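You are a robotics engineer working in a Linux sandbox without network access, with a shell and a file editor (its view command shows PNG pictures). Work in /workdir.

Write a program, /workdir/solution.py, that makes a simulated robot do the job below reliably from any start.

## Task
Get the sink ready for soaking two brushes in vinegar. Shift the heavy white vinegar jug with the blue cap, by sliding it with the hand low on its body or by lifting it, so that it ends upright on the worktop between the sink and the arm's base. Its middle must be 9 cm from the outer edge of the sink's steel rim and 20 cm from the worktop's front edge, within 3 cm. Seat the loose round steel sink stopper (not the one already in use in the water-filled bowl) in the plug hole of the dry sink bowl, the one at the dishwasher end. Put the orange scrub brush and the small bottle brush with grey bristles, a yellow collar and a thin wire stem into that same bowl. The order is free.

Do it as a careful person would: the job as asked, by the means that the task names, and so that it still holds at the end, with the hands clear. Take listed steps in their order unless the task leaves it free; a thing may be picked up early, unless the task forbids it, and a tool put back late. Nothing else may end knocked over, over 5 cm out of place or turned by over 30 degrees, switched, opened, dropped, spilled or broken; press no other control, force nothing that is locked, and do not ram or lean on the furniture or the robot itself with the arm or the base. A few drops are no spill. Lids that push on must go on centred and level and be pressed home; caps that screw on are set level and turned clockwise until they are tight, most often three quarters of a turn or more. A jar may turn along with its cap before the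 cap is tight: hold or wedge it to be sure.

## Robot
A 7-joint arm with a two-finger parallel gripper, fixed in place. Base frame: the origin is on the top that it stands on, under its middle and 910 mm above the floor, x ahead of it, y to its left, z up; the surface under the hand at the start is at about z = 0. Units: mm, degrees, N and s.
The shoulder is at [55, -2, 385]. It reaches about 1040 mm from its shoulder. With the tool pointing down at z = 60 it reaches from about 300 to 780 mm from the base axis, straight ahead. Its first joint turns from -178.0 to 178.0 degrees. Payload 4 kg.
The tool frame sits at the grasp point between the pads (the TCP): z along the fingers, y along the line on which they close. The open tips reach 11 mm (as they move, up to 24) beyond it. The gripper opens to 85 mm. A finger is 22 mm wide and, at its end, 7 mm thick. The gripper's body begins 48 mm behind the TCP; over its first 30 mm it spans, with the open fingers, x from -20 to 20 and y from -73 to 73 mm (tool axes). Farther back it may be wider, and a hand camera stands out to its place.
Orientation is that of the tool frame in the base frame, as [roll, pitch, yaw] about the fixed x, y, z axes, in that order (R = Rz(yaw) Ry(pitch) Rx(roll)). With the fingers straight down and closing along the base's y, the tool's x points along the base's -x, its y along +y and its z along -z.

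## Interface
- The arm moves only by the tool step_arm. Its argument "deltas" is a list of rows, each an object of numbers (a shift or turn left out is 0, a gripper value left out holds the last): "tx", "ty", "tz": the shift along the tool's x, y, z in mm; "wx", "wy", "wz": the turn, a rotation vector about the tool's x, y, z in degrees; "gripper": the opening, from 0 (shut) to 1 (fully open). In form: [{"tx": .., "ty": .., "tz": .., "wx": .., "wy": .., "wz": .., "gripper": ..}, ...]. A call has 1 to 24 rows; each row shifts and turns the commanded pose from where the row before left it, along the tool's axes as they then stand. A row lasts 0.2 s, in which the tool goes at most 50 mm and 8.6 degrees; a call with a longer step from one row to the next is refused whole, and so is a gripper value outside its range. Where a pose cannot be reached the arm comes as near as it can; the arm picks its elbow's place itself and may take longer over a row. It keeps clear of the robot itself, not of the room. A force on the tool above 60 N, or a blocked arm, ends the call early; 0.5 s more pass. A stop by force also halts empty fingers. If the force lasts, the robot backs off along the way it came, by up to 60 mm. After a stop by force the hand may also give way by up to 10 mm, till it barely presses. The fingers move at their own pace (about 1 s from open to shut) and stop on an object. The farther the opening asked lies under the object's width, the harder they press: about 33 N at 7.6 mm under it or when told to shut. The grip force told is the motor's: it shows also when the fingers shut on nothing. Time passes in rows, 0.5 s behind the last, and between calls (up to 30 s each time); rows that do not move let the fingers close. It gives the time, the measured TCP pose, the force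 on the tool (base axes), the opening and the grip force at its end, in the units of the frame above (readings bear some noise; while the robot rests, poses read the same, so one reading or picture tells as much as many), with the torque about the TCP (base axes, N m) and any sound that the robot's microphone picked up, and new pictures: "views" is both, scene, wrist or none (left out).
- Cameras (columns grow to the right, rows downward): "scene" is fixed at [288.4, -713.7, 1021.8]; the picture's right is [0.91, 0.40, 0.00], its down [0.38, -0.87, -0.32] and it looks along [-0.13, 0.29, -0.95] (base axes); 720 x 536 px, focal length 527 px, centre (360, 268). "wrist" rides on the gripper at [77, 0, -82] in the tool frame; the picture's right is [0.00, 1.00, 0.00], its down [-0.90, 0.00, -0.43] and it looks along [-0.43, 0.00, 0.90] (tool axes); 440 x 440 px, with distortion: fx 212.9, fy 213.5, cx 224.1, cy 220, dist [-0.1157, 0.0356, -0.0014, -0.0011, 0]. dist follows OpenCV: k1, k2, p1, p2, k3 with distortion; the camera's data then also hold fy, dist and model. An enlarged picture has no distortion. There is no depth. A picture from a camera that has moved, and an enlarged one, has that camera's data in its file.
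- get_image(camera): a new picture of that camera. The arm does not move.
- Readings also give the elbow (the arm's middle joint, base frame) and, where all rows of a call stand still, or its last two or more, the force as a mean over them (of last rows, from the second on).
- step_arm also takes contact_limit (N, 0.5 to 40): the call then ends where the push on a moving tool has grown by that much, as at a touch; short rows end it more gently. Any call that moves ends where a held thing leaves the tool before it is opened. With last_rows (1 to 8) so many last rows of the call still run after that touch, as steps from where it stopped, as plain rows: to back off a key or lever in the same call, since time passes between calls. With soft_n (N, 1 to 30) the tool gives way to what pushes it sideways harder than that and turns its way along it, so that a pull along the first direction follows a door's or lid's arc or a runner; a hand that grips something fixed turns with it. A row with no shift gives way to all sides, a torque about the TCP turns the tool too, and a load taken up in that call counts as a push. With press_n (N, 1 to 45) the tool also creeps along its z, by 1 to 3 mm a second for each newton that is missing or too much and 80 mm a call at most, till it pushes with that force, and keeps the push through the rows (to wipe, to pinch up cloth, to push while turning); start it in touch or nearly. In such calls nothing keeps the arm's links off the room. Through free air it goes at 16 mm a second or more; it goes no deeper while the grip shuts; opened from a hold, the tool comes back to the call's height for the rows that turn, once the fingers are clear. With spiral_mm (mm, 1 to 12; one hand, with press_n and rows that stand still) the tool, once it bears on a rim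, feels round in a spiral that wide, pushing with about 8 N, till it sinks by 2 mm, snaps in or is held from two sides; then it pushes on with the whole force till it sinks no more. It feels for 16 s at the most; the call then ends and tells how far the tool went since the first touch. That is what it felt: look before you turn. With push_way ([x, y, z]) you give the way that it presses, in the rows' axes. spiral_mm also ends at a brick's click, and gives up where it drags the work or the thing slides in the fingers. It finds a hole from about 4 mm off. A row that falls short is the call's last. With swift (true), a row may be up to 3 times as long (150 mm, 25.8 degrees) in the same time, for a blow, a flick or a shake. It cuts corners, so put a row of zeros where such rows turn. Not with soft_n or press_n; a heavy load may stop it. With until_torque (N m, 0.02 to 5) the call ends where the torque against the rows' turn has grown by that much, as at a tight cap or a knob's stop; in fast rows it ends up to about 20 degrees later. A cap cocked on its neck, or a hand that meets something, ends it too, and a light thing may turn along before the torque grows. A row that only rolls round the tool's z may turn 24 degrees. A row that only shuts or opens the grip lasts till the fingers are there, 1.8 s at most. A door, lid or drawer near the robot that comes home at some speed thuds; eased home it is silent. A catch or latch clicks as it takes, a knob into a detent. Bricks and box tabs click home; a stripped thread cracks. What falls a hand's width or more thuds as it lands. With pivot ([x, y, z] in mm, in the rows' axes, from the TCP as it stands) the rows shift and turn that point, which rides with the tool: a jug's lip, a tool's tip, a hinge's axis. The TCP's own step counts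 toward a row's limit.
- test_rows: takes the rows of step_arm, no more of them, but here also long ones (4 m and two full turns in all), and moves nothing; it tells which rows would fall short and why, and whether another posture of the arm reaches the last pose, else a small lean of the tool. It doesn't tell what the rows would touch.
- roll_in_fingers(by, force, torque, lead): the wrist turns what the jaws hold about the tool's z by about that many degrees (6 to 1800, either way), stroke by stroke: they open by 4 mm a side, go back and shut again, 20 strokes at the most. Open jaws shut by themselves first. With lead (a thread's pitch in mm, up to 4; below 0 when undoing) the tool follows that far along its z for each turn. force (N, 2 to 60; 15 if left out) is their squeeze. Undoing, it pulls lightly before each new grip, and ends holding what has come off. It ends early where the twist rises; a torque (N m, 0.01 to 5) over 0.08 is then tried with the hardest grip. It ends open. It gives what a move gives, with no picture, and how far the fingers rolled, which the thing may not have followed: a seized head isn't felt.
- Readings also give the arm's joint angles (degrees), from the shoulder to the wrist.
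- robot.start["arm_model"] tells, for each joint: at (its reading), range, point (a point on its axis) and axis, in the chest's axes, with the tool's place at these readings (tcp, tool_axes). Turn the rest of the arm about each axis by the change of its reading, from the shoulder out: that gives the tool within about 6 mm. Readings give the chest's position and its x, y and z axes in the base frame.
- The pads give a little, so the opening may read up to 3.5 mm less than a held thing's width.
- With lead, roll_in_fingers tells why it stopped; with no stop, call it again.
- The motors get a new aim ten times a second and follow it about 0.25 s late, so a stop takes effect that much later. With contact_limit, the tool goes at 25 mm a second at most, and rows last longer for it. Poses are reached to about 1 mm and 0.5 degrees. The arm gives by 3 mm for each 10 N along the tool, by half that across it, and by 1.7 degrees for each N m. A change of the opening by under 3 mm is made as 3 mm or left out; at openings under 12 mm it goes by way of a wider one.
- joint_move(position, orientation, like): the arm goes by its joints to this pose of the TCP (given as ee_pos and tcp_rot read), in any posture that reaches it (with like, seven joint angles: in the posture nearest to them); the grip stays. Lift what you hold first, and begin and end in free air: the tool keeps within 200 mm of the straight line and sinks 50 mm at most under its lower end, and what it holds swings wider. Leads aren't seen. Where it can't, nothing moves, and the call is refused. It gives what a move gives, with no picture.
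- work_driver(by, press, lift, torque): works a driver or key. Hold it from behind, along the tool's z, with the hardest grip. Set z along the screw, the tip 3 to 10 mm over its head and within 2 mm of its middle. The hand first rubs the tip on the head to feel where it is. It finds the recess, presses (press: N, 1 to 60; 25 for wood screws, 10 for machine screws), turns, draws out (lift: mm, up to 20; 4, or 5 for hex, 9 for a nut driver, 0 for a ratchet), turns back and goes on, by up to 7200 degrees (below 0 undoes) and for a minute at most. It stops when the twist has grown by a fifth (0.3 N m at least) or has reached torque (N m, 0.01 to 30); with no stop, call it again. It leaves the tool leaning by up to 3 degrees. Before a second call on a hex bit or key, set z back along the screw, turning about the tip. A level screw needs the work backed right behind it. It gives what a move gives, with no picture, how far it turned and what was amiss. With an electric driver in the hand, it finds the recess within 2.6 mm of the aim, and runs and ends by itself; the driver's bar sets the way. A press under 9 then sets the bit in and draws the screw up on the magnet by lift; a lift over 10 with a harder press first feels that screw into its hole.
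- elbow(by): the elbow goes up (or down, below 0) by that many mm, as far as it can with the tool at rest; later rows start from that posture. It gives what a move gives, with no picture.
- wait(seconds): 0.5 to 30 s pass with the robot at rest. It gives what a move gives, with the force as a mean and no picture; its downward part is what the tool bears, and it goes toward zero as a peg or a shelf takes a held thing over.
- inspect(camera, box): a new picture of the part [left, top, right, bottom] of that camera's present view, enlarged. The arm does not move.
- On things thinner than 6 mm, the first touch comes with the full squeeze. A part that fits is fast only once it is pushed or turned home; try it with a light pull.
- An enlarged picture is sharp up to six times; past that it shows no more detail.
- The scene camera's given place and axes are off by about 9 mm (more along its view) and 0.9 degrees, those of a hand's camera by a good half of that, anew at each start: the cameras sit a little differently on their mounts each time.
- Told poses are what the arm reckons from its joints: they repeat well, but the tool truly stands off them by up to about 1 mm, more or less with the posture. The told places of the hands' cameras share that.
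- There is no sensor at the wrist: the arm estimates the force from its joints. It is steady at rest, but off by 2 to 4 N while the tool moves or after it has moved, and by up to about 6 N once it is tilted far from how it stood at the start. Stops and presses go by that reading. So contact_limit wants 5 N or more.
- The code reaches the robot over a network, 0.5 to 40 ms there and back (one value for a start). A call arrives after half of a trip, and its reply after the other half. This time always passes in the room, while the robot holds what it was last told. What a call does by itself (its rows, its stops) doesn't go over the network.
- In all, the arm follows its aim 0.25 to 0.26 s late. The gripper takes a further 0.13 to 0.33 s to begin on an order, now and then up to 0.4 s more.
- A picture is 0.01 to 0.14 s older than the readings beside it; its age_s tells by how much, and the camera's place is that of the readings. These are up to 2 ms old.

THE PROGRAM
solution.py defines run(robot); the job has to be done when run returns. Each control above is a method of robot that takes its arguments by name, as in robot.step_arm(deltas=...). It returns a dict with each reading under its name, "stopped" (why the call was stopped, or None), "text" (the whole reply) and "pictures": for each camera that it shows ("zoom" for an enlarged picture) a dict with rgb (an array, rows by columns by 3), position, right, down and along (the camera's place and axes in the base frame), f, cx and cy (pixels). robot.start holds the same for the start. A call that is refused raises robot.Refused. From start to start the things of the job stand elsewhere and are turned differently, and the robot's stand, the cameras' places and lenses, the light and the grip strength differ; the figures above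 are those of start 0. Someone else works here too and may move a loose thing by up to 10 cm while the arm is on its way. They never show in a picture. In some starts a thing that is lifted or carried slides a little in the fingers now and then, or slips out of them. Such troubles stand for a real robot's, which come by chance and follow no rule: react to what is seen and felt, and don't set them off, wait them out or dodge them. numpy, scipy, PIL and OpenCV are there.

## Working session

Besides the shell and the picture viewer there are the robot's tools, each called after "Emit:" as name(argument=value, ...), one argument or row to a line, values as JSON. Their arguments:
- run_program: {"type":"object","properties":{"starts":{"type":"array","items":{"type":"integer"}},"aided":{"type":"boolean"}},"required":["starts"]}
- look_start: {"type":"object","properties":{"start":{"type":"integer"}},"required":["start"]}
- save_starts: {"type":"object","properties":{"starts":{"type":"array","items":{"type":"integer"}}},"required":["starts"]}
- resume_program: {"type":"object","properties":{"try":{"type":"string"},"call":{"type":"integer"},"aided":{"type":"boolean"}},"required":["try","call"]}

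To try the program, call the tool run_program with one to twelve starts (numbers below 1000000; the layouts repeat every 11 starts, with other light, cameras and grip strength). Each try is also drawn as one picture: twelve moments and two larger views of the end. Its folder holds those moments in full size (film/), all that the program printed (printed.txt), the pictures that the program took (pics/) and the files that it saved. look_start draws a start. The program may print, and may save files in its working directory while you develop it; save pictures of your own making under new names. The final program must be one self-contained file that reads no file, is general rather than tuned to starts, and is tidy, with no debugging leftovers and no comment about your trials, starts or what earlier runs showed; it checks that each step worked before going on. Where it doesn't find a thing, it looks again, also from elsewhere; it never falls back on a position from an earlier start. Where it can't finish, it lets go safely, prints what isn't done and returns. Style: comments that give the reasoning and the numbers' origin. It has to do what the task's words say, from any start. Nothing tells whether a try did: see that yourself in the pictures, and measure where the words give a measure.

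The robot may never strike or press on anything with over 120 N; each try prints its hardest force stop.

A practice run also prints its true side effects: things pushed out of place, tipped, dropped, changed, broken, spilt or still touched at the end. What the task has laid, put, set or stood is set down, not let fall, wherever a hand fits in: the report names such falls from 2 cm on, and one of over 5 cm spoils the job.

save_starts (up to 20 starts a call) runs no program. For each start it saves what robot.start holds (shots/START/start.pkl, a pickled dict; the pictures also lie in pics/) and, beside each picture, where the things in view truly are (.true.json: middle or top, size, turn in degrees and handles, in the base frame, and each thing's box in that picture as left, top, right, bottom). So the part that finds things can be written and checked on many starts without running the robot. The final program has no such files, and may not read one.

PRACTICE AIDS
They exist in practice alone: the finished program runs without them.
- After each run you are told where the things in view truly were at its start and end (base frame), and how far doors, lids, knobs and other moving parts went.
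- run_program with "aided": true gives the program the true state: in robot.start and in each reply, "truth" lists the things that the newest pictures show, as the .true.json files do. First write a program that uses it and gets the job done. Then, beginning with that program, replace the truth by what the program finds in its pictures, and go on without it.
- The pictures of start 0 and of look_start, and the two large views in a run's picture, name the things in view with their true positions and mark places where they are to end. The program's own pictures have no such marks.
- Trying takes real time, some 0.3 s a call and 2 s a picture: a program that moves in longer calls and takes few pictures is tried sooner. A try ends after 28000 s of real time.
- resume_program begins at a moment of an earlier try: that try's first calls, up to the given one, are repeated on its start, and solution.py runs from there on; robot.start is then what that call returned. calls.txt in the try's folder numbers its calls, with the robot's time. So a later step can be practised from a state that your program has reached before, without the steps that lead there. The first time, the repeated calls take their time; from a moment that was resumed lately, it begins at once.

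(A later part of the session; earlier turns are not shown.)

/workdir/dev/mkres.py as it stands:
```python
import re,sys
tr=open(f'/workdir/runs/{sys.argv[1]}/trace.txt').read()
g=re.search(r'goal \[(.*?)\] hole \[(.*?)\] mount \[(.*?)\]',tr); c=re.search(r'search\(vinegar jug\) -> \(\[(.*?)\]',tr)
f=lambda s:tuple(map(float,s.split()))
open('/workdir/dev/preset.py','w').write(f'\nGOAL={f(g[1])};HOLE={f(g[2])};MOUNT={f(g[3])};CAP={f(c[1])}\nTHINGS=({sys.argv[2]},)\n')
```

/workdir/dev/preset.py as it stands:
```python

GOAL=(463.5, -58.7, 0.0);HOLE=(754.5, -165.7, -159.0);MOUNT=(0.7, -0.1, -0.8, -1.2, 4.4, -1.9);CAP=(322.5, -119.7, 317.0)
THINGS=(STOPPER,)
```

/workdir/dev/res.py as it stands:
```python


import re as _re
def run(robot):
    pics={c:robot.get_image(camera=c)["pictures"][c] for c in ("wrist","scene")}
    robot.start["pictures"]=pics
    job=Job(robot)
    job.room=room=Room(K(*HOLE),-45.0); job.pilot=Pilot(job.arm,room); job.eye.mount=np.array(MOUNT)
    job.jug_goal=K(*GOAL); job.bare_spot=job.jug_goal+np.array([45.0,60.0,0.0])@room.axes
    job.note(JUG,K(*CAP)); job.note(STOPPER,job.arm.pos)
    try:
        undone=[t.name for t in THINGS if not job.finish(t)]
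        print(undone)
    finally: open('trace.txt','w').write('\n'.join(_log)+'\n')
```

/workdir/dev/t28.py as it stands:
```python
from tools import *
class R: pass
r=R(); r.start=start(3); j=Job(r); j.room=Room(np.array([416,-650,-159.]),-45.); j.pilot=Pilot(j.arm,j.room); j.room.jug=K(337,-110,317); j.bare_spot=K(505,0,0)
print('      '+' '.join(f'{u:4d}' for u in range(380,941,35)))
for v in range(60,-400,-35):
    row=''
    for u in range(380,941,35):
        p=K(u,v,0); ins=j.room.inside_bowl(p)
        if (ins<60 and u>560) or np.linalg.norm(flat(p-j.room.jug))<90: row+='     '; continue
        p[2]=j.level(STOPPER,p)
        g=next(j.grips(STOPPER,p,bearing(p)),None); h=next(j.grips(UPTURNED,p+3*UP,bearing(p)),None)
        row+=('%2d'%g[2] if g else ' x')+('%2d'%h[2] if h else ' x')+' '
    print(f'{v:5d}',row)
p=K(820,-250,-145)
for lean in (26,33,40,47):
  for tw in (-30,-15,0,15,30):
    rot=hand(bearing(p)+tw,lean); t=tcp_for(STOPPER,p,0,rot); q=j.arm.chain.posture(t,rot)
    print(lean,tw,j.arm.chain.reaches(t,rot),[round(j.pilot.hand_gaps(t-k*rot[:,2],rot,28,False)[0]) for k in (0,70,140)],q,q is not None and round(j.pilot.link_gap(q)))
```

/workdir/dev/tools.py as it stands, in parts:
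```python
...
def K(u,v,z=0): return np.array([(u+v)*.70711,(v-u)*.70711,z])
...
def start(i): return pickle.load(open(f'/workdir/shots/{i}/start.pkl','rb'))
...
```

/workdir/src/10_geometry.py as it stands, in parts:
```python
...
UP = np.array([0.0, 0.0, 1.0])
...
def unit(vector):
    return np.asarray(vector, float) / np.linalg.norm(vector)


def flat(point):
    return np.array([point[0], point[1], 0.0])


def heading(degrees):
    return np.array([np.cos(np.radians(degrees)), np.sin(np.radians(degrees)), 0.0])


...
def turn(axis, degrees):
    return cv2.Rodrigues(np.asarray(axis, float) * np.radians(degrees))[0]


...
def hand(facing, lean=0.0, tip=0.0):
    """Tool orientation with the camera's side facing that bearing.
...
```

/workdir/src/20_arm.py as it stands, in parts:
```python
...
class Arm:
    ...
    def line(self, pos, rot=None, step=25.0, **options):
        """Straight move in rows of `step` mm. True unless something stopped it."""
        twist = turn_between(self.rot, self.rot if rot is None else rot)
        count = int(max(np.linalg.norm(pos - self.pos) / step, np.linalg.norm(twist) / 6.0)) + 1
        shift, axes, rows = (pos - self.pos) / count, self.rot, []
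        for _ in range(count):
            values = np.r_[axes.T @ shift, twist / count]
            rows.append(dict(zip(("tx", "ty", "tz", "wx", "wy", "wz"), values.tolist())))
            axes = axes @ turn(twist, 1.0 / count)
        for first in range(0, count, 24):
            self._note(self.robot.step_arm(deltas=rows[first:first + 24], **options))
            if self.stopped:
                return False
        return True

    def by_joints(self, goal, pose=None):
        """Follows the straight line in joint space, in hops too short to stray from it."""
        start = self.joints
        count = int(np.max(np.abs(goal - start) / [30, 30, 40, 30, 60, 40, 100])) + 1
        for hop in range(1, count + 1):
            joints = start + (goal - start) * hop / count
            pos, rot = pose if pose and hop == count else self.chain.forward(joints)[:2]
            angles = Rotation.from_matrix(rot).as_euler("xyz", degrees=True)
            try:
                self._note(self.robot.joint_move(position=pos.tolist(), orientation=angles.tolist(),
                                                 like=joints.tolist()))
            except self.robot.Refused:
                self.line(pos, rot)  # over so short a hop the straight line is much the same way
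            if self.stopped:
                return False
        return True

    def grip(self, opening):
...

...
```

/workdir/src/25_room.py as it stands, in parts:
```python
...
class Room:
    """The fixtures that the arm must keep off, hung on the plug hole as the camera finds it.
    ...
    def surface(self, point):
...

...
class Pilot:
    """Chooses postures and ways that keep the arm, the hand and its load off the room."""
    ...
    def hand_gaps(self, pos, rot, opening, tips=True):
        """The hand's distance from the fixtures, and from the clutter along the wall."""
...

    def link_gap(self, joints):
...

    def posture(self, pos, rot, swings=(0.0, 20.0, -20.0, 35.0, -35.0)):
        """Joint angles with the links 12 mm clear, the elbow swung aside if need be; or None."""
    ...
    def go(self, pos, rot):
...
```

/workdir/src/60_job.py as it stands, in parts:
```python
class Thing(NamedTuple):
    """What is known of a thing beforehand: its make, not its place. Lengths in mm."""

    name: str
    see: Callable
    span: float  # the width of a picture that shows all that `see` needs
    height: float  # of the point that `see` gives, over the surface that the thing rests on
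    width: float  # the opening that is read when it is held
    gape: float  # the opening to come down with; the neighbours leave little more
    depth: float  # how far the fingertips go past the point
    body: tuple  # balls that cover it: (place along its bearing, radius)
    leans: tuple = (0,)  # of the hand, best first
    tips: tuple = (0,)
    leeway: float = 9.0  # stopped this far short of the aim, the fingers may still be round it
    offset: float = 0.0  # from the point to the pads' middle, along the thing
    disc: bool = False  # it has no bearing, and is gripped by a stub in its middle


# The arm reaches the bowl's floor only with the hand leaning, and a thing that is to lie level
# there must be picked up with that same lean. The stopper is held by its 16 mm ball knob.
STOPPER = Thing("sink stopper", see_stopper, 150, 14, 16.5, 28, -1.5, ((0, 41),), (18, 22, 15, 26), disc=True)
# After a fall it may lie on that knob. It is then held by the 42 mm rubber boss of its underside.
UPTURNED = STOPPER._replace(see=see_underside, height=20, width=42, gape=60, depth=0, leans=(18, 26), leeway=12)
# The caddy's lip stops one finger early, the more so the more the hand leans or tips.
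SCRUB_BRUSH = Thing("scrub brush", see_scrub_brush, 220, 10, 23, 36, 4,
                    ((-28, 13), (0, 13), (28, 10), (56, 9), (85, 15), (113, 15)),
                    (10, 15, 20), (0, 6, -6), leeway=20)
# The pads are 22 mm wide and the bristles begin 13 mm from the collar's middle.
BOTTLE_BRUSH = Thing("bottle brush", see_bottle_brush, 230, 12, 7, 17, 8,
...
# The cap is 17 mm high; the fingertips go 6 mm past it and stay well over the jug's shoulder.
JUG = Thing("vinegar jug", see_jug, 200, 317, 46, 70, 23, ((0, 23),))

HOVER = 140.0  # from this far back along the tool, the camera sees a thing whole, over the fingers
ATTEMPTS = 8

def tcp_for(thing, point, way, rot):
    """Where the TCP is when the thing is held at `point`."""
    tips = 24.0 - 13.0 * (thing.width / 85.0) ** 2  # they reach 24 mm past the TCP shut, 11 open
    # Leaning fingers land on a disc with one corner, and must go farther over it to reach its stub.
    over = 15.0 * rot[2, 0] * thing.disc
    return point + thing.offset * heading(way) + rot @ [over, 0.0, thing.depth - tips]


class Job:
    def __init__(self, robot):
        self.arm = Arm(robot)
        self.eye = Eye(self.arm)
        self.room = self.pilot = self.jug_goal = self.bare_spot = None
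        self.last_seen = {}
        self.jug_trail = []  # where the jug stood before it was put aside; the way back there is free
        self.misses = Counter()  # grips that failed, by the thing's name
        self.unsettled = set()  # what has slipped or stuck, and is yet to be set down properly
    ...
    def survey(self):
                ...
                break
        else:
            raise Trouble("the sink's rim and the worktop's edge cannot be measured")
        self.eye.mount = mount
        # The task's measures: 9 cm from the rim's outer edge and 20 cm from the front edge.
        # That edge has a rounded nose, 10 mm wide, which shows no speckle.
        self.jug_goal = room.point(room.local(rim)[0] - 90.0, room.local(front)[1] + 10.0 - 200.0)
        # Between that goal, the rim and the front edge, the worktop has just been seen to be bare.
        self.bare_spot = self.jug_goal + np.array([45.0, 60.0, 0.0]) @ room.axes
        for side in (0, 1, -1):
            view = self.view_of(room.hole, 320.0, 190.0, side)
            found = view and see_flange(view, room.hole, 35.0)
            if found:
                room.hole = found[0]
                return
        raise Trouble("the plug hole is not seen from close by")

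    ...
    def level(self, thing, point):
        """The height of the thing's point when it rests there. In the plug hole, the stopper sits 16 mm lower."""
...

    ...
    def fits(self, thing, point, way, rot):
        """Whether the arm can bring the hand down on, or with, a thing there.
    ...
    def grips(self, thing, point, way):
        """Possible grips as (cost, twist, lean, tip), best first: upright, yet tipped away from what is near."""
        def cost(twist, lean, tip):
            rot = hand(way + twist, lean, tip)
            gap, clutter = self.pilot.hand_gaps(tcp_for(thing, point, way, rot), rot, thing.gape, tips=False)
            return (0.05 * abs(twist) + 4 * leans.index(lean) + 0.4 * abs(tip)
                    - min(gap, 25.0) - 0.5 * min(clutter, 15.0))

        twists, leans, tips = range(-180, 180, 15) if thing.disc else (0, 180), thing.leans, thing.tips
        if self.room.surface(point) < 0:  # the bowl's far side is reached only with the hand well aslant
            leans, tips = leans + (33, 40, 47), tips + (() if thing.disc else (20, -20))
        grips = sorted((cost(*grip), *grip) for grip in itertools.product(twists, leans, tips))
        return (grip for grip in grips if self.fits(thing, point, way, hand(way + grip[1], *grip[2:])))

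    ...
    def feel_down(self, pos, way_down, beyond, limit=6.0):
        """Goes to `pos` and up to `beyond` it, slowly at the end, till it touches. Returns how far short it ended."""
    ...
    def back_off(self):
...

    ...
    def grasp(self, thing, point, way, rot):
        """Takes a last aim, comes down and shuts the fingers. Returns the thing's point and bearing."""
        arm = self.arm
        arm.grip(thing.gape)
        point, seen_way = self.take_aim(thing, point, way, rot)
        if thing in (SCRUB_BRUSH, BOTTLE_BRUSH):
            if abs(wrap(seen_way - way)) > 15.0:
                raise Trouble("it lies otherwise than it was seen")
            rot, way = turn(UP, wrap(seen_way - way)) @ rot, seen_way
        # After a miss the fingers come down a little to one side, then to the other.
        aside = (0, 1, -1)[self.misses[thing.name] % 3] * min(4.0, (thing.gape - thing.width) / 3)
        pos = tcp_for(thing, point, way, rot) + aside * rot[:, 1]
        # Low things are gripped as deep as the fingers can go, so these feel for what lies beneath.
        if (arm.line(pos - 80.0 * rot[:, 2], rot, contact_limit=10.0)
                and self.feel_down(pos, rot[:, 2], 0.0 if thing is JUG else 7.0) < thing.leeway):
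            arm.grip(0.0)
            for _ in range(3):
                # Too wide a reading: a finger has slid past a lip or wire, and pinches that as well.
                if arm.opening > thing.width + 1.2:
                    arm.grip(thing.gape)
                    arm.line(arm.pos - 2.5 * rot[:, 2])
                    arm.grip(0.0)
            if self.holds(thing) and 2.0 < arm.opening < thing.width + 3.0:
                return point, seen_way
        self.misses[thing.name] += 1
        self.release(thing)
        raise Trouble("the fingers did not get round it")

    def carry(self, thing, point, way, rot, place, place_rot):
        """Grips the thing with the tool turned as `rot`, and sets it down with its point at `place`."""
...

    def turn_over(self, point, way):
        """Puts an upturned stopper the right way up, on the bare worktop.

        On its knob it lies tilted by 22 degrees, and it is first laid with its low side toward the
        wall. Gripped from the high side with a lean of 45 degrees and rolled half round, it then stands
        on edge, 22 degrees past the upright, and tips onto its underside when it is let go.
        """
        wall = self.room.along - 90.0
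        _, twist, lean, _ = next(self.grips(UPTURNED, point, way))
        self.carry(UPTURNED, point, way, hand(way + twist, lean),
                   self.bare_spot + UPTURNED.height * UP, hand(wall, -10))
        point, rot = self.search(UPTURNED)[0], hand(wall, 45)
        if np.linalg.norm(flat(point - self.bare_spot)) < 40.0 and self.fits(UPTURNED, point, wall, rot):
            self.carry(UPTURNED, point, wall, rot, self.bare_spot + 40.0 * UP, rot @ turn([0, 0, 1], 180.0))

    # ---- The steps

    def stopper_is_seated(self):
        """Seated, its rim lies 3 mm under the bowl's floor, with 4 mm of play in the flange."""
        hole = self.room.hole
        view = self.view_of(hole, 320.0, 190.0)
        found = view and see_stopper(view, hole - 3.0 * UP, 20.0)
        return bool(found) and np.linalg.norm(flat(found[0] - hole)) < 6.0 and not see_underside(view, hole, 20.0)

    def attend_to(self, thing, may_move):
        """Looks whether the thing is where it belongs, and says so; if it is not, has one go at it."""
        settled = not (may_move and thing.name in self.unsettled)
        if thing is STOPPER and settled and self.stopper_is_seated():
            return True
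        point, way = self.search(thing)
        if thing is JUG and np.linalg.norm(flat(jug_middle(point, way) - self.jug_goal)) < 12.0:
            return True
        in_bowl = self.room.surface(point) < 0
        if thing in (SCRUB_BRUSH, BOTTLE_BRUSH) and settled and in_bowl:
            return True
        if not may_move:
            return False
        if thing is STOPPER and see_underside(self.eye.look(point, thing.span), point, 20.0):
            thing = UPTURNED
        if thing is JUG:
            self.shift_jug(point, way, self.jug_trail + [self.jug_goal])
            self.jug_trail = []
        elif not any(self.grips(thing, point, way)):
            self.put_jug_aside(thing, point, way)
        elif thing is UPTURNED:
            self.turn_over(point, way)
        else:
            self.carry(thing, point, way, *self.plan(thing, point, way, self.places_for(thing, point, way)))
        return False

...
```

View /workdir/pics/m.png

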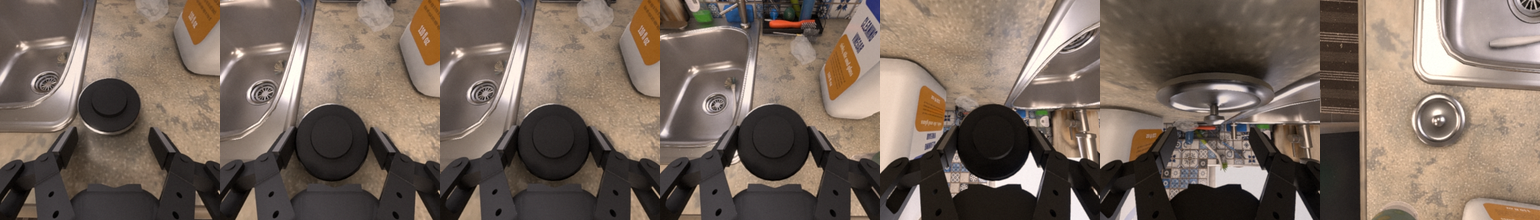

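```bash
cd /workdir; python3 - <<'EOF'
def sub(path, old, new):
    s=open(path).read(); assert s.count(old)==1,(path,old,s.count(old)); open(path,'w').write(s.replace(old,new))
J='src/60_job.py'
s=open(J).read()
a=s.index('    leeway: float'); b=s.index('# The caddy')
s=s[:a]+'''    leeway: float = 9.0  # stopped this far short of the aim, the fingers may still be round it
    probe: float = 7.0  # to grip as deep as they can, they feel this far past the aim for what lies beneath
    offset: float = 0.0  # from the point to the pads' middle: along the thing, or on a disc along the tool's x
    disc: bool = False  # it has no bearing, and is gripped by a stub in its middle


# The arm reaches the bowl's floor only with the hand leaning, and a thing that is to lie level
# there must be picked up with that same lean. The stopper is held by its 16 mm knob.
STEEP = (33, 40, 47)  # for the bowl's far side, and for close by something tall
STOPPER = Thing("sink stopper", see_stopper, 150, 14, 16.5, 28, -1.5, ((0, 41),), (18, 22, 15, 26) + STEEP, disc=True)
# After a fall it may lie on that knob. It is then held by the rubber boss of its underside, with the
# fingers landing short of its middle so that it tips flat against them; or else across its rim.
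UPTURNED = STOPPER._replace(see=see_underside, height=20, width=42, gape=56, depth=0, leeway=12, offset=-9)
BY_RIM = UPTURNED._replace(width=81.5, gape=85, depth=12, probe=0, offset=0, disc=False)
'''+s[b:]
a=s.index('    # Leaning fingers land'); b=s.index('class Job')
s=s[:a]+'''    # Leaning fingers land on a disc with one corner, and must go farther over it to reach its stub.
    shift = (thing.offset + 15.0 * rot[2, 0]) * rot[:, 0] if thing.disc else thing.offset * heading(way)
    return point + shift + (thing.depth - tips) * rot[:, 2]


'''+s[b:]
a=s.index('    def turn_over'); b=s.index('    # ---- The steps')
s=s[:a]+'''    def turn_over(self, point, way):
        """Takes an upturned stopper to the bare spot or, once it is there, puts it the right way up.

        Gripped across its rim with a lean of 50 degrees and rolled half round, it stands on edge, some
        15 degrees past the upright, and tips onto its underside when it is let go. With more lean the
        camera, then underneath, would touch the worktop.
        """
        wall = self.room.along - 90.0
        if np.linalg.norm(flat(point - self.bare_spot)) < 35.0 and self.fits(BY_RIM, point, way, hand(wall, 50)):
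            self.carry(BY_RIM, point, way, hand(wall, 50),
                       self.bare_spot + 43.0 * UP, hand(wall, 54) @ turn([0, 0, 1], 180.0))
        else:
            _, twist, lean, _ = next(self.grips(UPTURNED, point, way))
            self.carry(UPTURNED, point, way, hand(way + twist, lean), self.bare_spot + UPTURNED.height * UP, hand(wall))

'''+s[b:]
open(J,'w').write(s)
sub(J,'((0, 23),))','((0, 23),), probe=0)')
sub(J,'ATTEMPTS = 8','ATTEMPTS = 10')
sub(J,'[45.0, 60.0, 0.0]','[35.0, 60.0, 0.0]')
sub(J,'''        if self.room.surface(point) < 0:  # the bowl's far side is reached only with the hand well aslant
            leans, tips = leans + (33, 40, 47), tips + (() if thing.disc else (20, -20))
''','''        if self.room.surface(point) < 0 and not thing.disc:  # a fallen brush may lie any way round
            leans, tips = leans + STEEP, tips + (20, -20)
''')
sub(J,'''        # Low things are gripped as deep as the fingers can go, so these feel for what lies beneath.
        if (arm.line(pos - 80.0 * rot[:, 2], rot, contact_limit=10.0)
                and self.feel_down(pos, rot[:, 2], 0.0 if thing is JUG else 7.0) < thing.leeway):
''','''        # The rim leaves only 2 mm to each finger; met sidelong, it slides in between them.
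        way_in = unit(flat(rot[:, 2])) if thing is BY_RIM else rot[:, 2]
        if (arm.line(pos - 80.0 * way_in, rot, contact_limit=10.0)
                and self.feel_down(pos, way_in, thing.probe) < thing.leeway):
''')
EOF
sed -i 's/\[45.0,60.0,0.0\]/[35.0,60.0,0.0]/' dev/res.py
python3 dev/mkres.py 024_start32 STOPPER,SCRUB_BRUSH,BOTTLE_BRUSH,JUG; ./build.sh dev/dbg.py dev/preset.py dev/res.py; cd dev; sed -i 's/j.room.jug=K(337,-110,317)/j.room.jug=K(*eval(sys.argv[1]),317)/' t28.py; python3 t28.py 236,-255 | head -15
```

```text
       380  415  450  485  520  555  590  625  660  695  730  765  800  835  870  905  940
   60  x x 4747 2222 1818 1818 1818                                                        
   25 4747 4747 2218 1818 1818 1818                                                        
  -10 4747 2622 1818 1818 1818 1818                                                        
  -45 1818 1818 1818 1818 1818 1818           2218 1818 2218 2218 1826 3333 4747           
  -80 1818 1818 1818 1818 1818 1818           1818 1818 1818 1818 1818 2222 3333           
 -115 1818 1818 1818 1818 1818 1818           1818 1818 1818 1818 1818 2622 3333           
 -150 1818 1818 1818 1818 1818 1818           1818 1818 1818 1818 1818 2626 4040           
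 -185 2218 1818 1818 1818 1818 1818           1815 1818 1818 2222 2622 3333 4040           
 -220 2222 1818 1818 1818 1818 1818           1818 1818 1818 2626 3333 4033 4740           
 -255 2222 1818 1818 1818 1818 1818           1818 1818 1818 2626 3333 4033 4747           
 -290 2218 1818 1818 1818 1818 1818           1818 1818 1818 2626 3333 4040  x x           
 -325 2218 1818 1818 1818 1818 1818            x x 2218 1818 3326 4033 4747  x x           
 -360 1818 1818 1818 1818 1818 1818                                                        
 -395 4718 4747 4718 1818 1818 1818                                                        
```

Emit:
resume_program(
  try="024_start32",
  call=50,
)

```text
start 32: the program ran to its end; ended at 788 s after 313 calls; force stops 0; side effects: stopper right tipped; stopper right was dropped, not set down; picture: runs/033_start32/film.png
truly, at the start (base frame, mm): cleaning vinegar jug middle [151.0, -314.0, 157.0], turned -146.0 degrees; sink-side worktop top [293.0, -364.0, 0.0], turned 135.0 degrees; sink stopper middle [139.0, -603.0, 14.0], turned 135.0 degrees; right plug hole top [416.0, -650.0, -176.0], turned 135.0 degrees; bottle brush middle [45.0, -542.0, 15.0], turned 126.0 degrees; right sink bowl top [411.0, -672.0, -159.0], turned 135.0 degrees; scrub brush middle [25.0, -584.0, 27.0], turned 135.0 degrees; vinegar jug cap middle [171.0, -305.0, 309.0], turned -146.0 degrees; big plastic cup middle [280.0, -175.0, 142.0], turned 180.0 degrees; big plastic cup middle [280.0, -175.0, 122.0], turned 112.0 degrees; big plastic cup middle [280.0, -175.0, 103.0], turned 135.0 degrees; pull-down spray head middle [401.0, -726.0, 198.0], slid to -0.0 (shut 0.0, open 60.0)
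truly, at the end (base frame, mm): cleaning vinegar jug middle [270.0, -376.0, 157.0], turned -146.0 degrees; sink stopper middle [382.0, -348.0, 16.0], turned -168.0 degrees; right plug hole top [416.0, -650.0, -176.0], turned 135.0 degrees; bottle brush middle [478.0, -634.0, -146.0], turned -46.0 degrees; right sink bowl top [411.0, -672.0, -159.0], turned 135.0 degrees; scrub brush middle [484.0, -566.0, -150.0], turned -46.0 degrees; vinegar jug cap middle [288.0, -368.0, 310.0], turned -146.0 degrees; big plastic cup middle [280.0, -175.0, 142.0], turned 180.0 degrees; big plastic cup middle [280.0, -175.0, 122.0], turned 112.0 degrees; big plastic cup middle [280.0, -175.0, 103.0], turned 135.0 degrees
truly, parts that move: pull-down spray head slides from 0 (shut) to 60 (open) mm: -0 at the start, -0 to -0 on the way, -0 at the end; soap dispenser pump slides from 0 (shut) to 14 (open) mm: -0 at the start, -0 to -0 on the way, -0 at the end; spray bottle trigger turns from 0 (shut) to 20 (open) degrees: -0 at the start, -0 to -0 on the way, -0 at the end; tap heat collar turns from 0 (shut) to 60 (open) degrees: 0 at the start, 0 to 0 on the way, 0 at the end; tap lever turns from 0 (shut) to 40 (open) degrees: 0 at the start, 0 to 0 on the way, 0 at the end
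The sink stopper: stopped in row 2: the held thing left the tool; the commanded pose is now the measured one.
The sink stopper: stopped in row 6: the held thing left the tool; the commanded pose is now the measured one.
The sink stopper: the held thing left the tool; the commanded pose is now the measured one.
['sink stopper']
```

```bash
cd /workdir; cut -c1-150 runs/033_start32/trace.txt | grep -v '^take_aim.* -> '
```

```text
search(sink stopper) -> ([ 814.6 -249.1 -145. ], -62.5)  cpu2
search(vinegar jug) -> ([334.6 -97.7 317. ], -148.0)  cpu0
feel_down([334.4 -96.8 314.2]) -> -0.1 F[-1.  -0.6  1.4] w70.1 el[ 98.  11. 801.] cpu0
  shut w46.1 at [334.4 -96.7 314.5]
feel_down([ 236.  -249.7  314.5]) -> 0.3 F[ 0.1 -1.4 -7.1] w46.1 el[102. -23. 796.] cpu0
put_jug_aside(sink stopper) -> None  cpu2
search(sink stopper) -> ([ 815.6 -250.4 -145. ], -62.2)  cpu0
feel_down([ 802.6 -242.1 -122. ]) -> 5.0 F[-0.4 -1.4 -0.3] w56.8 el[ 424. -132.  352.] cpu0
  shut w40.3 at [ 802.  -240.7 -115.4]
feel_down([494.7  -5.4  47. ]) -> 3.6 F[-0.4 -0.8  2.5] w40.3 el[369.   9. 648.] cpu0
turn_over([ 815.6 -250.4 -145. ]) -> None  cpu7
search(sink stopper) -> ([491.8  -6.3  14. ], -45.7)  cpu0
feel_down([483.7 -11.1  38.5]) -> 3.6 F[-1.6 -0.3  3.2] w56.3 el[ 327. -148.  629.] cpu0
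  shut w41.3 at [483.7 -11.4  42.5]
  STOP t284.7 [495.4  -0.3 141.3] w0.0 q[-49.  40.   2. 104.  -3.  36. -81.] stopped in row 2: the held thing left the tool; the commande
turn_over([491.8  -6.3  14. ]) !! stopped in row 2: the held thing left the tool; the commanded pose is now the measured one 
search(sink stopper) -> ([457.5 -77.1  14. ], -54.6)  cpu0
feel_down([446.8 -80.6  38.5]) -> 5.2 F[-1.8 -0.1  2.9] w56.0 el[ 267. -226.  618.] cpu0
  shut w41.6 at [445.8 -80.9  43.6]
feel_down([494.7   0.4  46. ]) -> 4.6 F[-1.1  0.7  2.6] w40.3 el[369.  13. 648.] cpu0
turn_over([457.5 -77.1  14. ]) -> None  cpu1
search(sink stopper) -> ([491.4  -3.9  14. ], -45.5)  cpu0
feel_down([483.   -9.3  38.5]) -> 5.5 F[-1.3  0.5  2.4] w56.3 el[ 327. -147.  631.] cpu0
  shut w40.8 at [481.2 -10.1  44. ]
feel_down([494.7   1.   46.7]) -> 0.6 F[-1.1  0.4  2.9] w40.8 el[371.  15. 646.] cpu0
turn_over([491.4  -3.9  14. ]) -> None  cpu1
search(sink stopper) -> ([491.9  -5.2  14. ], -45.6)  cpu0
feel_down([483.4 -10.5  38.5]) -> 5.1 F[-0.4 -0.6  1.2] w56.0 el[ 324. -154.  628.] cpu0
  shut w40.8 at [482.2 -11.2  43.8]
feel_down([494.7   0.5  46.3]) -> 1.0 F[-1.2 -1.9  2.6] w40.8 el[371.  13. 645.] cpu0
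turn_over([491.9  -5.2  14. ]) -> None  cpu1
search(sink stopper) -> ([492.9  -4.9  14. ], -45.6)  cpu0
feel_down([483.9 -10.6  38.5]) -> 5.5 F[-0.9  0.2  2.6] w56.0 el[ 326. -148.  631.] cpu0
  shut w40.3 at [481.9 -12.   43.8]
feel_down([494.7   1.5  46.6]) -> 0.8 F[ 0.  -0.3  2. ] w40.3 el[371.  16. 646.] cpu0
turn_over([492.9  -4.9  14. ]) -> None  cpu1
search(sink stopper) -> ([492.8  -6.7  14. ], -45.8)  cpu0
feel_down([483.6 -12.3  38.5]) -> 5.4 F[-1.6 -1.2  3.4] w56.0 el[ 326. -147.  631.] cpu0
  shut w40.8 at [481.9 -13.6  43.9]
  STOP t523.4 [466.1 -21.7  99.1] w0.0 q[-75.  44. -16. 124. -50.   3.  98.] stopped in row 6: the held thing left the tool; the commande
turn_over([492.8  -6.7  14. ]) !! stopped in row 6: the held thing left the tool; the commanded pose is now the measured one 
search(sink stopper) -> ([485.  -13.9  14. ], -46.6)  cpu0
feel_down([475.8 -19.8  38.5]) -> 0.5 F[-2.  -1.4  2.7] w56.3 el[ 319. -168.  622.] cpu0
  shut w40.3 at [476.1 -20.4  41. ]
  STOP t563.7 [495.   -0.9 182.8] w8.8 q[-49.  36.   3. 103.  -2.  42. -82.] the held thing left the tool; the commanded pose is now the 
turn_over([485.  -13.9  14. ]) !! the held thing left the tool; the commanded pose is now the measured one 
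search(sink stopper) -> ([538.7  17.6  14. ], -43.1)  cpu0
feel_down([529.6  13.1  38.5]) -> 1.0 F[-1.3 -0.5  2.1] w56.0 el[362. -71. 634.] cpu0
  shut w41.6 at [529.6  12.6  41.9]
feel_down([494.7  -0.   44.1]) -> -0.2 F[-0.9 -0.6  2.2] w41.6 el[373.  11. 643.] cpu0
turn_over([538.7  17.6  14. ]) -> None  cpu1
search(sink stopper) -> ([492.2  -8.9  14. ], -46.0)  cpu0
search(scrub brush) -> ([ 475.9 -398.3   10. ], 135.0)  cpu0
plan(scrub brush) -> (hand(135,10,6), [ 691.3  -55.9 -149. ], hand(-45,10,-0))  cpu0
feel_down([ 482.6 -394.2   43.7]) -> 3.8 F[-1.2 -0.2  3.2] w36.5 el[ 346. -203.  541.] cpu0
  shut w22.7 at [ 483.5 -393.9   48. ]
feel_down([ 687.1  -55.9 -125.9]) -> -3.5 F[ 0.3 -0.1  0.9] w22.7 el[453. -35. 431.] cpu0
search(scrub brush) -> ([ 696.9  -58.3 -149. ], -46.7)  cpu0
search(bottle brush) -> ([ 404.2 -352.    12. ], -52.8)  cpu0
plan(bottle brush) -> (hand(127,14,12), [ 791.3 -105.9 -147. ], hand(-45,14,-0))  cpu0
feel_down([ 421.9 -349.8   27.1]) -> 1.4 F[-0.5 -0.1  3.3] w16.8 el[ 370. -151.  565.] cpu0
  shut w6.7 at [ 422.6 -349.    28.1]
feel_down([ 776.9 -105.9 -130.4]) -> 1.7 F[-0.3  0.   1.8] w6.7 el[450. -55. 352.] cpu0
search(bottle brush) -> ([ 793.1 -111.5 -147. ], 141.1)  cpu0
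search(vinegar jug) -> ([ 237.7 -248.5  317. ], -144.0)  cpu0
feel_down([ 237.2 -251.1  314.2]) -> -0.8 F[-0.6  0.1  1.8] w70.1 el[ 94. -33. 796.] cpu0
  shut w46.1 at [ 237.3 -250.9  314.3]
feel_down([461.5 -53.  314.3]) -> 0.8 F[-1.3 -2.7  3.9] w46.1 el[188. -17. 775.] cpu0
search(vinegar jug) -> ([461. -59. 317.], -148.0)  cpu0
```

```bash
cd /workdir; python3 - <<'EOF'
def sub(path, old, new):
    s=open(path).read(); assert s.count(old)==1,(path,old,s.count(old)); open(path,'w').write(s.replace(old,new))
J='src/60_job.py'
s=open(J).read()
a=s.index('# After a fall it may lie'); b=s.index('# The caddy')
s=s[:a]+'''# After a fall it may lie on that knob. It is then held across its rim, with the TCP just under the face that is seen.
UPTURNED = STOPPER._replace(see=see_underside, height=20, width=81.5, gape=85, depth=13, leans=STEEP, probe=0)
'''+s[b:]
a=s.index('    # Leaning fingers land'); b=s.index('class Job')
s=s[:a]+'''    # Leaning fingers land on the stopper with one corner, and must go farther over it to reach its knob.
    over = 15.0 * rot[2, 0] if thing is STOPPER else 0.0
    return point + thing.offset * heading(way) + rot @ [over, 0.0, thing.depth - tips]


'''+s[b:]
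a=s.index('    def turn_over'); b=s.index('    # ---- The steps')
s=s[:a]+'''    def turn_over(self, point, way):
        """Puts an upturned stopper the right way up, on the bare spot.

        A fingertip on its far side first tilts it by 22 degrees. It is then gripped with 33 degrees of
        lean or more, and set down with the hand rolled half round and leaning by 50. So it stands on
        edge, 15 degrees past the upright, and tips onto its underside when it is let go.
        """
        _, twist, lean, _ = next(self.grips(UPTURNED, point, way))
        rot = hand(way + twist, lean)
        # The shut fingers' lower corner lands halfway between the boss and the rim.
        poke = point + 30.0 * heading(way + twist) - 10.0 * UP + rot @ [11.0, 0.0, -24.0]
        self.arm.grip(0.0)
        self.pilot.go(tcp_for(UPTURNED, point, way, rot) - HOVER * rot[:, 2], rot)
        if self.arm.line(poke + 40.0 * UP, contact_limit=10.0):
            self.feel_down(poke, -UP, 6.0)
            self.arm.line(self.arm.pos + 30.0 * UP, step=5.0)
        self.back_off()
        rolled = hand(self.room.along - 90.0, 50) @ turn([0, 0, 1], 180.0)
        self.carry(UPTURNED, point, way, rot, self.bare_spot + 42.0 * UP, rolled)

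'''+s[b:]
open(J,'w').write(s)
sub(J,"from the point to the pads' middle: along the thing, or on a disc along the tool's x","from the point to the pads' middle, along the thing")
sub(J,"# it has no bearing, and is gripped by a stub in its middle","# it has no bearing of its own")
sub(J,'''        # The rim leaves only 2 mm to each finger; met sidelong, it slides in between them.
        way_in = unit(flat(rot[:, 2])) if thing is BY_RIM else rot[:, 2]
        if (arm.line(pos - 80.0 * way_in, rot, contact_limit=10.0)
                and self.feel_down(pos, way_in, thing.probe) < thing.leeway):
            arm.grip(0.0)
''','''        # The stopper's rim leaves only 2 mm to each finger; met sidelong, it slides in between them.
        run_in = 35.0 * unit(flat(rot[:, 2])) if thing is UPTURNED else np.zeros(3)
        if (arm.line(pos - run_in - 80.0 * rot[:, 2], rot, contact_limit=10.0)
                and self.feel_down(pos - run_in, rot[:, 2], thing.probe) < thing.leeway):
            if thing is UPTURNED:
                arm.line(arm.pos + run_in, step=3.0, contact_limit=8.0)
            arm.grip(0.0)
''')
EOF
cd dev; cat >> t28.py <<'EOF'
EOF
python3 t28.py 236,-255 | head -15; python3 t28.py 336,-90 | head -15; python3 - <<'EOF'
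from tools import *
class R: pass
r=R(); r.start=start(3); j=Job(r); j.room=Room(np.array([416,-650,-159.]),-45.); j.pilot=Pilot(j.arm,j.room); j.room.jug=K(336,-77,317)
for rot,z in ((hand(-135,50),20),(hand(-135,50)@turn([0,0,1],180),42)):
  for k in (0,70,140):
    t=K(495,0,z)-k*rot[:,2]; q=j.arm.chain.posture(t,rot); print(j.pilot.hand_gaps(t,rot,85,False),q,q is not None and j.pilot.link_gap(q))
EOF
```

```text
       380  415  450  485  520  555  590  625  660  695  730  765  800  835  870  905  940
   60  x x 4747 2233 1833 1833 1833                                                        
   25 47 x 4740 2233 1833 1833 1833                                                        
  -10 4740 2633 1833 1833 1833 1833                                                        
  -45 1833 1833 1833 1833 1833 1833           22 x 1833 2233 2233 1833 33 x 47 x           
  -80 1833 1833 1833 1833 1833 1833           18 x 1833 1833 1833 1833 2233 3340           
 -115 1833 1833 1833 1833 1833 1833           18 x 1833 1833 1833 1833 2633 3340           
 -150 1833 1833 1833 1833 1833 1833           18 x 18 x 1833 18 x 1833 2633 4047           
 -185 2233 1833 1833 1833 1833 1833           18 x 1833 1833 2233 2633 3333 4047           
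 -220 2233 1833 1833 1833 1833 1833           18 x 1833 1833 2633 3333 4040 47 x           
 -255 2233 1833 1833 1833 1833 1833           18 x 1833 1833 2633 3333 4040 47 x           
 -290 2233 1833 1833 1833 1833 1833           18 x 1833 1833 2633 3333 4047  x x           
 -325 2233 1833 1833 1833 1833 1833            x x 2233 1833 3333 4040 47 x  x x           
 -360 1833 1833 1833 1833 1833 1833                                                        
 -395 4740 4740 4740 1840 1840 1840                                                        
       380  415  450  485  520  555  590  625  660  695  730  765  800  835  870  905  940
   60  x x 4747 2233 1833 1833 1833                                                        
   25  x x 47 x 3333 1833 1833 1833                                                        
  -10  x x 4747 4040 1833 1833 1833                                                        
  -45       x x 4747 2233 1833 1833            x x 18 x 22 x 22 x 22 x 26 x  x x           
  -80           4747 2233 1833 1833           15 x 18 x 18 x 18 x 1833 2633 33 x           
 -115           47 x 2233 1833 1833           18 x 18 x 18 x 1833 1833 2640 40 x           
 -150       x x 4040 2233 1833 1833           18 x 18 x 1833 18 x 2233 33 x  x x           
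 -185  x x 4040 2233 1833 1833 1833           18 x 1833 1833 2233 33 x  x x  x x           
 -220 4033 2233 1833 1833 1833 1833           18 x 1833 1833 26 x 40 x  x x  x x           
 -255 1833 1833 1833 1833 1833 1833           18 x 1833 18 x 26 x  x x  x x  x x           
 -290 1833 1833 1833 1833 1833 1833            x x 18 x 22 x  x x  x x  x x  x x           
 -325 1833 1833 1833 1833 1833 1833            x x 22 x 26 x  x x  x x  x x  x x           
 -360 1833 1833 1833 1833 1833 1833                                                        
 -395 1833 1840 1840 1840 1840 1840                                                        
(np.float64(7.420307170887817), np.float64(406.60026207059923)) [ -21.9   71.4    0.    91.2   55.8   58.5 -161.1] 115.76083939994905
(np.float64(33.272428579394045), np.float64(460.2233730889277)) [ -16.4   66.8    0.    88.8   48.3   64.3 -156.3] 163.68723163283966
(np.float64(42.95444265408419), np.float64(513.8464841072562)) [ -11.4   63.2    0.    84.3   42.3   71.6 -151.9] 192.3908071551172
(np.float64(15.951045255108106), np.float64(411.78387566003164)) [-21.9  68.5   0.   92.7  55.   59.1  20.2] 121.6703604966124
(np.float64(33.272428579394045), np.float64(465.4069866783601)) [-16.4  64.1   0.   89.9  47.7  65.4  25.1] 171.82229682970473
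(np.float64(42.95444265408419), np.float64(519.0300976966886)) [-11.4  60.7   0.   85.   41.9  73.   29.4] 194.73556195109035
```

```bash
cd /workdir; python3 - <<'EOF'
def sub(path, old, new):
    s=open(path).read(); assert s.count(old)==1,(path,old,s.count(old)); open(path,'w').write(s.replace(old,new))
J='src/60_job.py'
sub(J,'''# After a fall it may lie on that knob. It is then held across its rim, with the TCP just under the face that is seen.
UPTURNED = STOPPER._replace(see=see_underside, height=20, width=81.5, gape=85, depth=13, leans=STEEP, probe=0)''',
'''# After a fall it may lie on that knob. It is then held across its rim, with the TCP at its middle.
UPTURNED = Thing("sink stopper", see_underside, 150, 20, 81.5, 85, 13, ((0, 41),), (33, 40, 26, 47, 18),
                 probe=0, disc=True)''')
sub(J,'''            thing = UPTURNED
''','''            thing, point = UPTURNED, flat(point) + self.level(UPTURNED, point) * UP
''')
sub(J,'''        A fingertip on its far side first tilts it by 22 degrees. It is then gripped with 33 degrees of
        lean or more, and set down with the hand rolled half round and leaning by 50. So it stands on
        edge, 15 degrees past the upright, and tips onto its underside when it is let go.
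''','''        A fingertip on its far side first tilts it by 22 degrees. It is then gripped with a lean, 33 degrees
        where there is room, and set down with the hand rolled half round and leaning by 50. So it stands
        on edge, 15 degrees past the upright, and tips onto its underside when it is let go.
''')
EOF
python3 dev/mkres.py 024_start32 STOPPER; ./build.sh dev/dbg.py dev/preset.py dev/res.py; cd dev; python3 t28.py 336,-90 | head -15
```

```text
       380  415  450  485  520  555  590  625  660  695  730  765  800  835  870  905  940
   60  x x 4747 2233 1833 1833 1833                                                        
   25  x x 47 x 3333 1833 1833 1833                                                        
  -10  x x 4747 4040 1833 1833 1833                                                        
  -45       x x 4740 2233 1833 1833            x x 1826 2226 22 x 22 x 26 x  x x           
  -80           4747 2233 1833 1833           15 x 1818 1826 1826 1833 2633 33 x           
 -115           47 x 2233 1833 1833           18 x 1818 1826 1833 1833 2640 40 x           
 -150       x x 4040 2233 1833 1833           18 x 1826 1833 1826 2233 33 x  x x           
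 -185  x x 4040 2233 1833 1833 1833           18 x 1833 1833 2233 33 x  x x  x x           
 -220 4026 2233 1833 1833 1833 1833           18 x 1833 1833 26 x 40 x  x x  x x           
 -255 1833 1833 1833 1833 1833 1833           18 x 1833 1826 26 x  x x  x x  x x           
 -290 1833 1833 1833 1833 1833 1833            x x 1826 22 x  x x  x x  x x  x x           
 -325 1833 1833 1833 1833 1833 1833            x x 22 x 26 x  x x  x x  x x  x x           
 -360 1833 1833 1833 1833 1833 1833                                                        
 -395 1833 1840 1840 1840 1840 1840                                                        
```

Emit:
resume_program(
  try="024_start32",
  call=50,
)

```text
start 32: the program ran to its end; ended at 415 s after 142 calls; force stops 1, the hardest at 60 N; side effects: none; picture: runs/034_start32/film.png
truly, at the start (base frame, mm): cleaning vinegar jug middle [151.0, -314.0, 157.0], turned -146.0 degrees; sink-side worktop top [293.0, -364.0, 0.0], turned 135.0 degrees; sink stopper middle [139.0, -603.0, 14.0], turned 135.0 degrees; right plug hole top [416.0, -650.0, -176.0], turned 135.0 degrees; bottle brush middle [45.0, -542.0, 15.0], turned 126.0 degrees; right sink bowl top [411.0, -672.0, -159.0], turned 135.0 degrees; scrub brush middle [25.0, -584.0, 27.0], turned 135.0 degrees; vinegar jug cap middle [171.0, -305.0, 309.0], turned -146.0 degrees; big plastic cup middle [280.0, -175.0, 142.0], turned 180.0 degrees; big plastic cup middle [280.0, -175.0, 122.0], turned 112.0 degrees; big plastic cup middle [280.0, -175.0, 103.0], turned 135.0 degrees; pull-down spray head middle [401.0, -726.0, 198.0], slid to -0.0 (shut 0.0, open 60.0)
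truly, at the end (base frame, mm): cleaning vinegar jug middle [-27.0, -352.0, 157.0], turned -146.0 degrees; sink-side worktop top [293.0, -364.0, 0.0], turned 135.0 degrees; sink stopper middle [415.0, -650.0, -162.0], turned -92.0 degrees; right plug hole top [416.0, -650.0, -176.0], turned 135.0 degrees; bottle brush middle [45.0, -542.0, 15.0], turned 126.0 degrees; right sink bowl top [411.0, -672.0, -159.0], turned 135.0 degrees; scrub brush middle [25.0, -584.0, 27.0], turned 135.0 degrees; pull-down spray head middle [402.0, -726.0, 198.0], slid to -0.0 (shut 0.0, open 60.0); pot brush middle [346.0, -613.0, -140.0], turned -123.0 degrees; soap dispenser pump middle [134.0, -738.0, 62.0], slid to -0.0 (shut 0.0, open 14.0); crumpled plastic wrap middle [101.0, -476.0, 19.0]; foam sponge middle [114.0, -787.0, 26.0]; plastic cleaning pick middle [43.0, -664.0, 20.0], turned 127.0 degrees; spout brush middle [69.0, -731.0, 106.0], turned -47.0 degrees; dish soap bottle middle [223.0, -890.0, 78.0], turned 141.0 degrees; dish soap cap middle [223.0, -890.0, 156.0], turned 141.0 degrees
truly, parts that move: pull-down spray head slides from 0 (shut) to 60 (open) mm: -0 at the start, -0 to -0 on the way, -0 at the end; soap dispenser pump slides from 0 (shut) to 14 (open) mm: -0 at the start, -0 to -0 on the way, -0 at the end; spray bottle trigger turns from 0 (shut) to 20 (open) degrees: -0 at the start, -0 to -0 on the way, -0 at the end; tap heat collar turns from 0 (shut) to 60 (open) degrees: 0 at the start, 0 to 0 on the way, 0 at the end; tap lever turns from 0 (shut) to 40 (open) degrees: 0 at the start, 0 to 0 on the way, 0 at the end; tap spout turns from 0 (shut) to -75 (open) degrees: -0.3 at the start, -0.3 to -0.3 on the way, -0.3 at the end
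[]
```

```bash
cd /workdir; cut -c1-150 runs/034_start32/trace.txt | sed -n '8,40p'
```

```text
search(sink stopper) -> ([ 815.7 -250.2 -145. ], -62.3)  cpu0
  shut w0.0 at [ 676.3 -205.6  153.2]
feel_down([ 837.8 -264.2 -122.9]) -> -1.4 F[-0.8  0.5  6.2] w0.0 el[ 417. -104.  262.] cpu0
  STOP t210.0 [ 809.3 -247.7  -48.1] w0.0 q[-70.  87. -21.  45.  63.  25. -56.] stopped in row 4: the force on the tool passed its limit at 
take_aim(sink stopper) -> ([ 807.1 -243.3 -139. ], -61.8)  cpu11
feel_down([ 777.9 -224.9 -139.8]) -> 0.2 F[-1.1 -0.3  1.6] w85.1 el[ 436. -104.  361.] cpu0
  shut w82.4 at [ 807.1 -243.2 -139.5]
  POSTURE [-35.2  62.5   0.   90.3  61.5  59.2  31.6] got [ -0.1  83.3  67.2  91.6 151.2 -42.3 -79.8]
  POSTURE [-11.8  60.5   0.   85.5  42.2  72.6  29.3] got [ 24.8  91.9  85.   86.8 138.1 -73.7 -83.1]
feel_down([494.7  -4.   41.9]) -> -12.1 F[-0.8  1.4  0.7] w82.4 el[241. 404. 302.] cpu0
turn_over([ 815.7 -250.2 -139. ]) -> None  cpu17
search(sink stopper) -> ([496.3  -3.3  14. ], -45.4)  cpu1
plan(sink stopper) -> (hand(-30,18,-0), [ 751.3 -165.9 -162. ], hand(-60,18,-0))  cpu0
take_aim(sink stopper) -> ([495.7  -3.7  14. ], -45.4)  cpu1
feel_down([492.5  -4.6  39.2]) -> -0.4 F[-0.1 -1.   2.8] w27.5 el[ 343. -126.  627.] cpu0
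  shut w16.3 at [492.9  -4.4  39.7]
feel_down([ 748.5 -165.1 -136.3]) -> 5.5 F[-0.2 -0.1  2.9] w16.0 el[445. -81. 388.] cpu0
search(sink stopper) -> ([ 749.  -164.4 -161. ], -57.7)  cpu1
plan(sink stopper) -> (hand(-58,18,-0), [ 751.3 -165.9 -162. ], hand(-58,18,-0))  cpu0
take_aim(sink stopper) -> ([ 749.2 -165.4 -161. ], -57.4)  cpu2
feel_down([ 746.  -164.7 -135.8]) -> -2.4 F[-0.7  0.7  2.9] w28.5 el[443. -87. 382.] cpu0
  shut w16.0 at [ 746.6 -164.4 -136.9]
feel_down([ 748.6 -165.3 -137.9]) -> 0.8 F[ 0.4 -0.6  2.9] w16.0 el[443. -87. 381.] cpu0
```

```bash
cd /workdir; awk '{printf "%s:%s:%s ",$1,$2,$4}' runs/034_start32/calls.txt | cut -d' ' -f90-175 | sed 's/joint_move/jm/g;s/step_arm/sa/g;s/inspect/in/g'; grep -v -E "joint_move$|step_arm$|inspect$" runs/034_start32/calls.txt | head; ls runs/034_start32/film; cat runs/034_start32/printed.txt
```

```text
90:171.7:in 91:173.4:jm 92:173.5:in 93:173.9:in 94:176.2:sa 95:184.6:jm 96:188.4:jm 97:191.8:jm 98:194.5:jm 99:197.1:jm 100:202.6:sa 101:203.9:sa 102:206.7:sa 103:208.6:sa 104:210.0:sa 105:212.1:sa 106:218.6:jm 107:218.6:in 108:227.2:jm 109:229.6:jm 110:231.7:jm 111:234.5:jm 112:237.1:jm 113:237.2:in 114:239.9:sa 115:242.9:sa 116:245.0:sa 117:248.0:sa 118:249.6:sa 119:251.8:sa 120:254.8:jm 121:256.9:jm 122:258.8:jm 123:262.0:sa 124:265.4:sa 125:268.5:jm 126:269.7:sa 127:272.3:sa 128:277.5:sa 129:279.0:sa 130:282.2:sa 131:283.1:sa 132:284.9:sa 133:295.8:jm 134:298.4:jm 135:301.3:jm 136:303.9:jm 137:307.5:jm 138:309.4:jm 139:311.0:jm 140:311.1:in 141:313.5:jm 142:315.3:jm 143:315.3:in 144:315.8:in 145:318.1:sa 146:322.3:jm 147:322.4:in 148:324.3:jm 149:324.4:in 150:327.9:sa 151:330.9:sa 152:333.6:sa 153:334.9:sa 154:337.1:sa 155:339.9:jm 156:342.4:jm 157:346.9:sa 158:348.4:sa 159:351.0:sa 160:368.1:sa 161:369.7:sa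 162:371.4:sa 163:373.3:jm 164:373.3:in 165:373.8:in 166:375.0:sa 167:376.9:jm 168:378.5:jm 169:380.1:jm 170:380.1:in 171:382.5:jm 172:384.1:jm 173:385.6:jm 174:387.1:jm 175:387.1:in
51 95.3 s get_image
52 95.4 s get_image
00_93s.png
01_101s.png
02_123s.png
03_140s.png
04_160s.png
05_195s.png
06_219s.png
07_259s.png
08_296s.png
09_331s.png
10_391s.png
11_415s.png
[]
```

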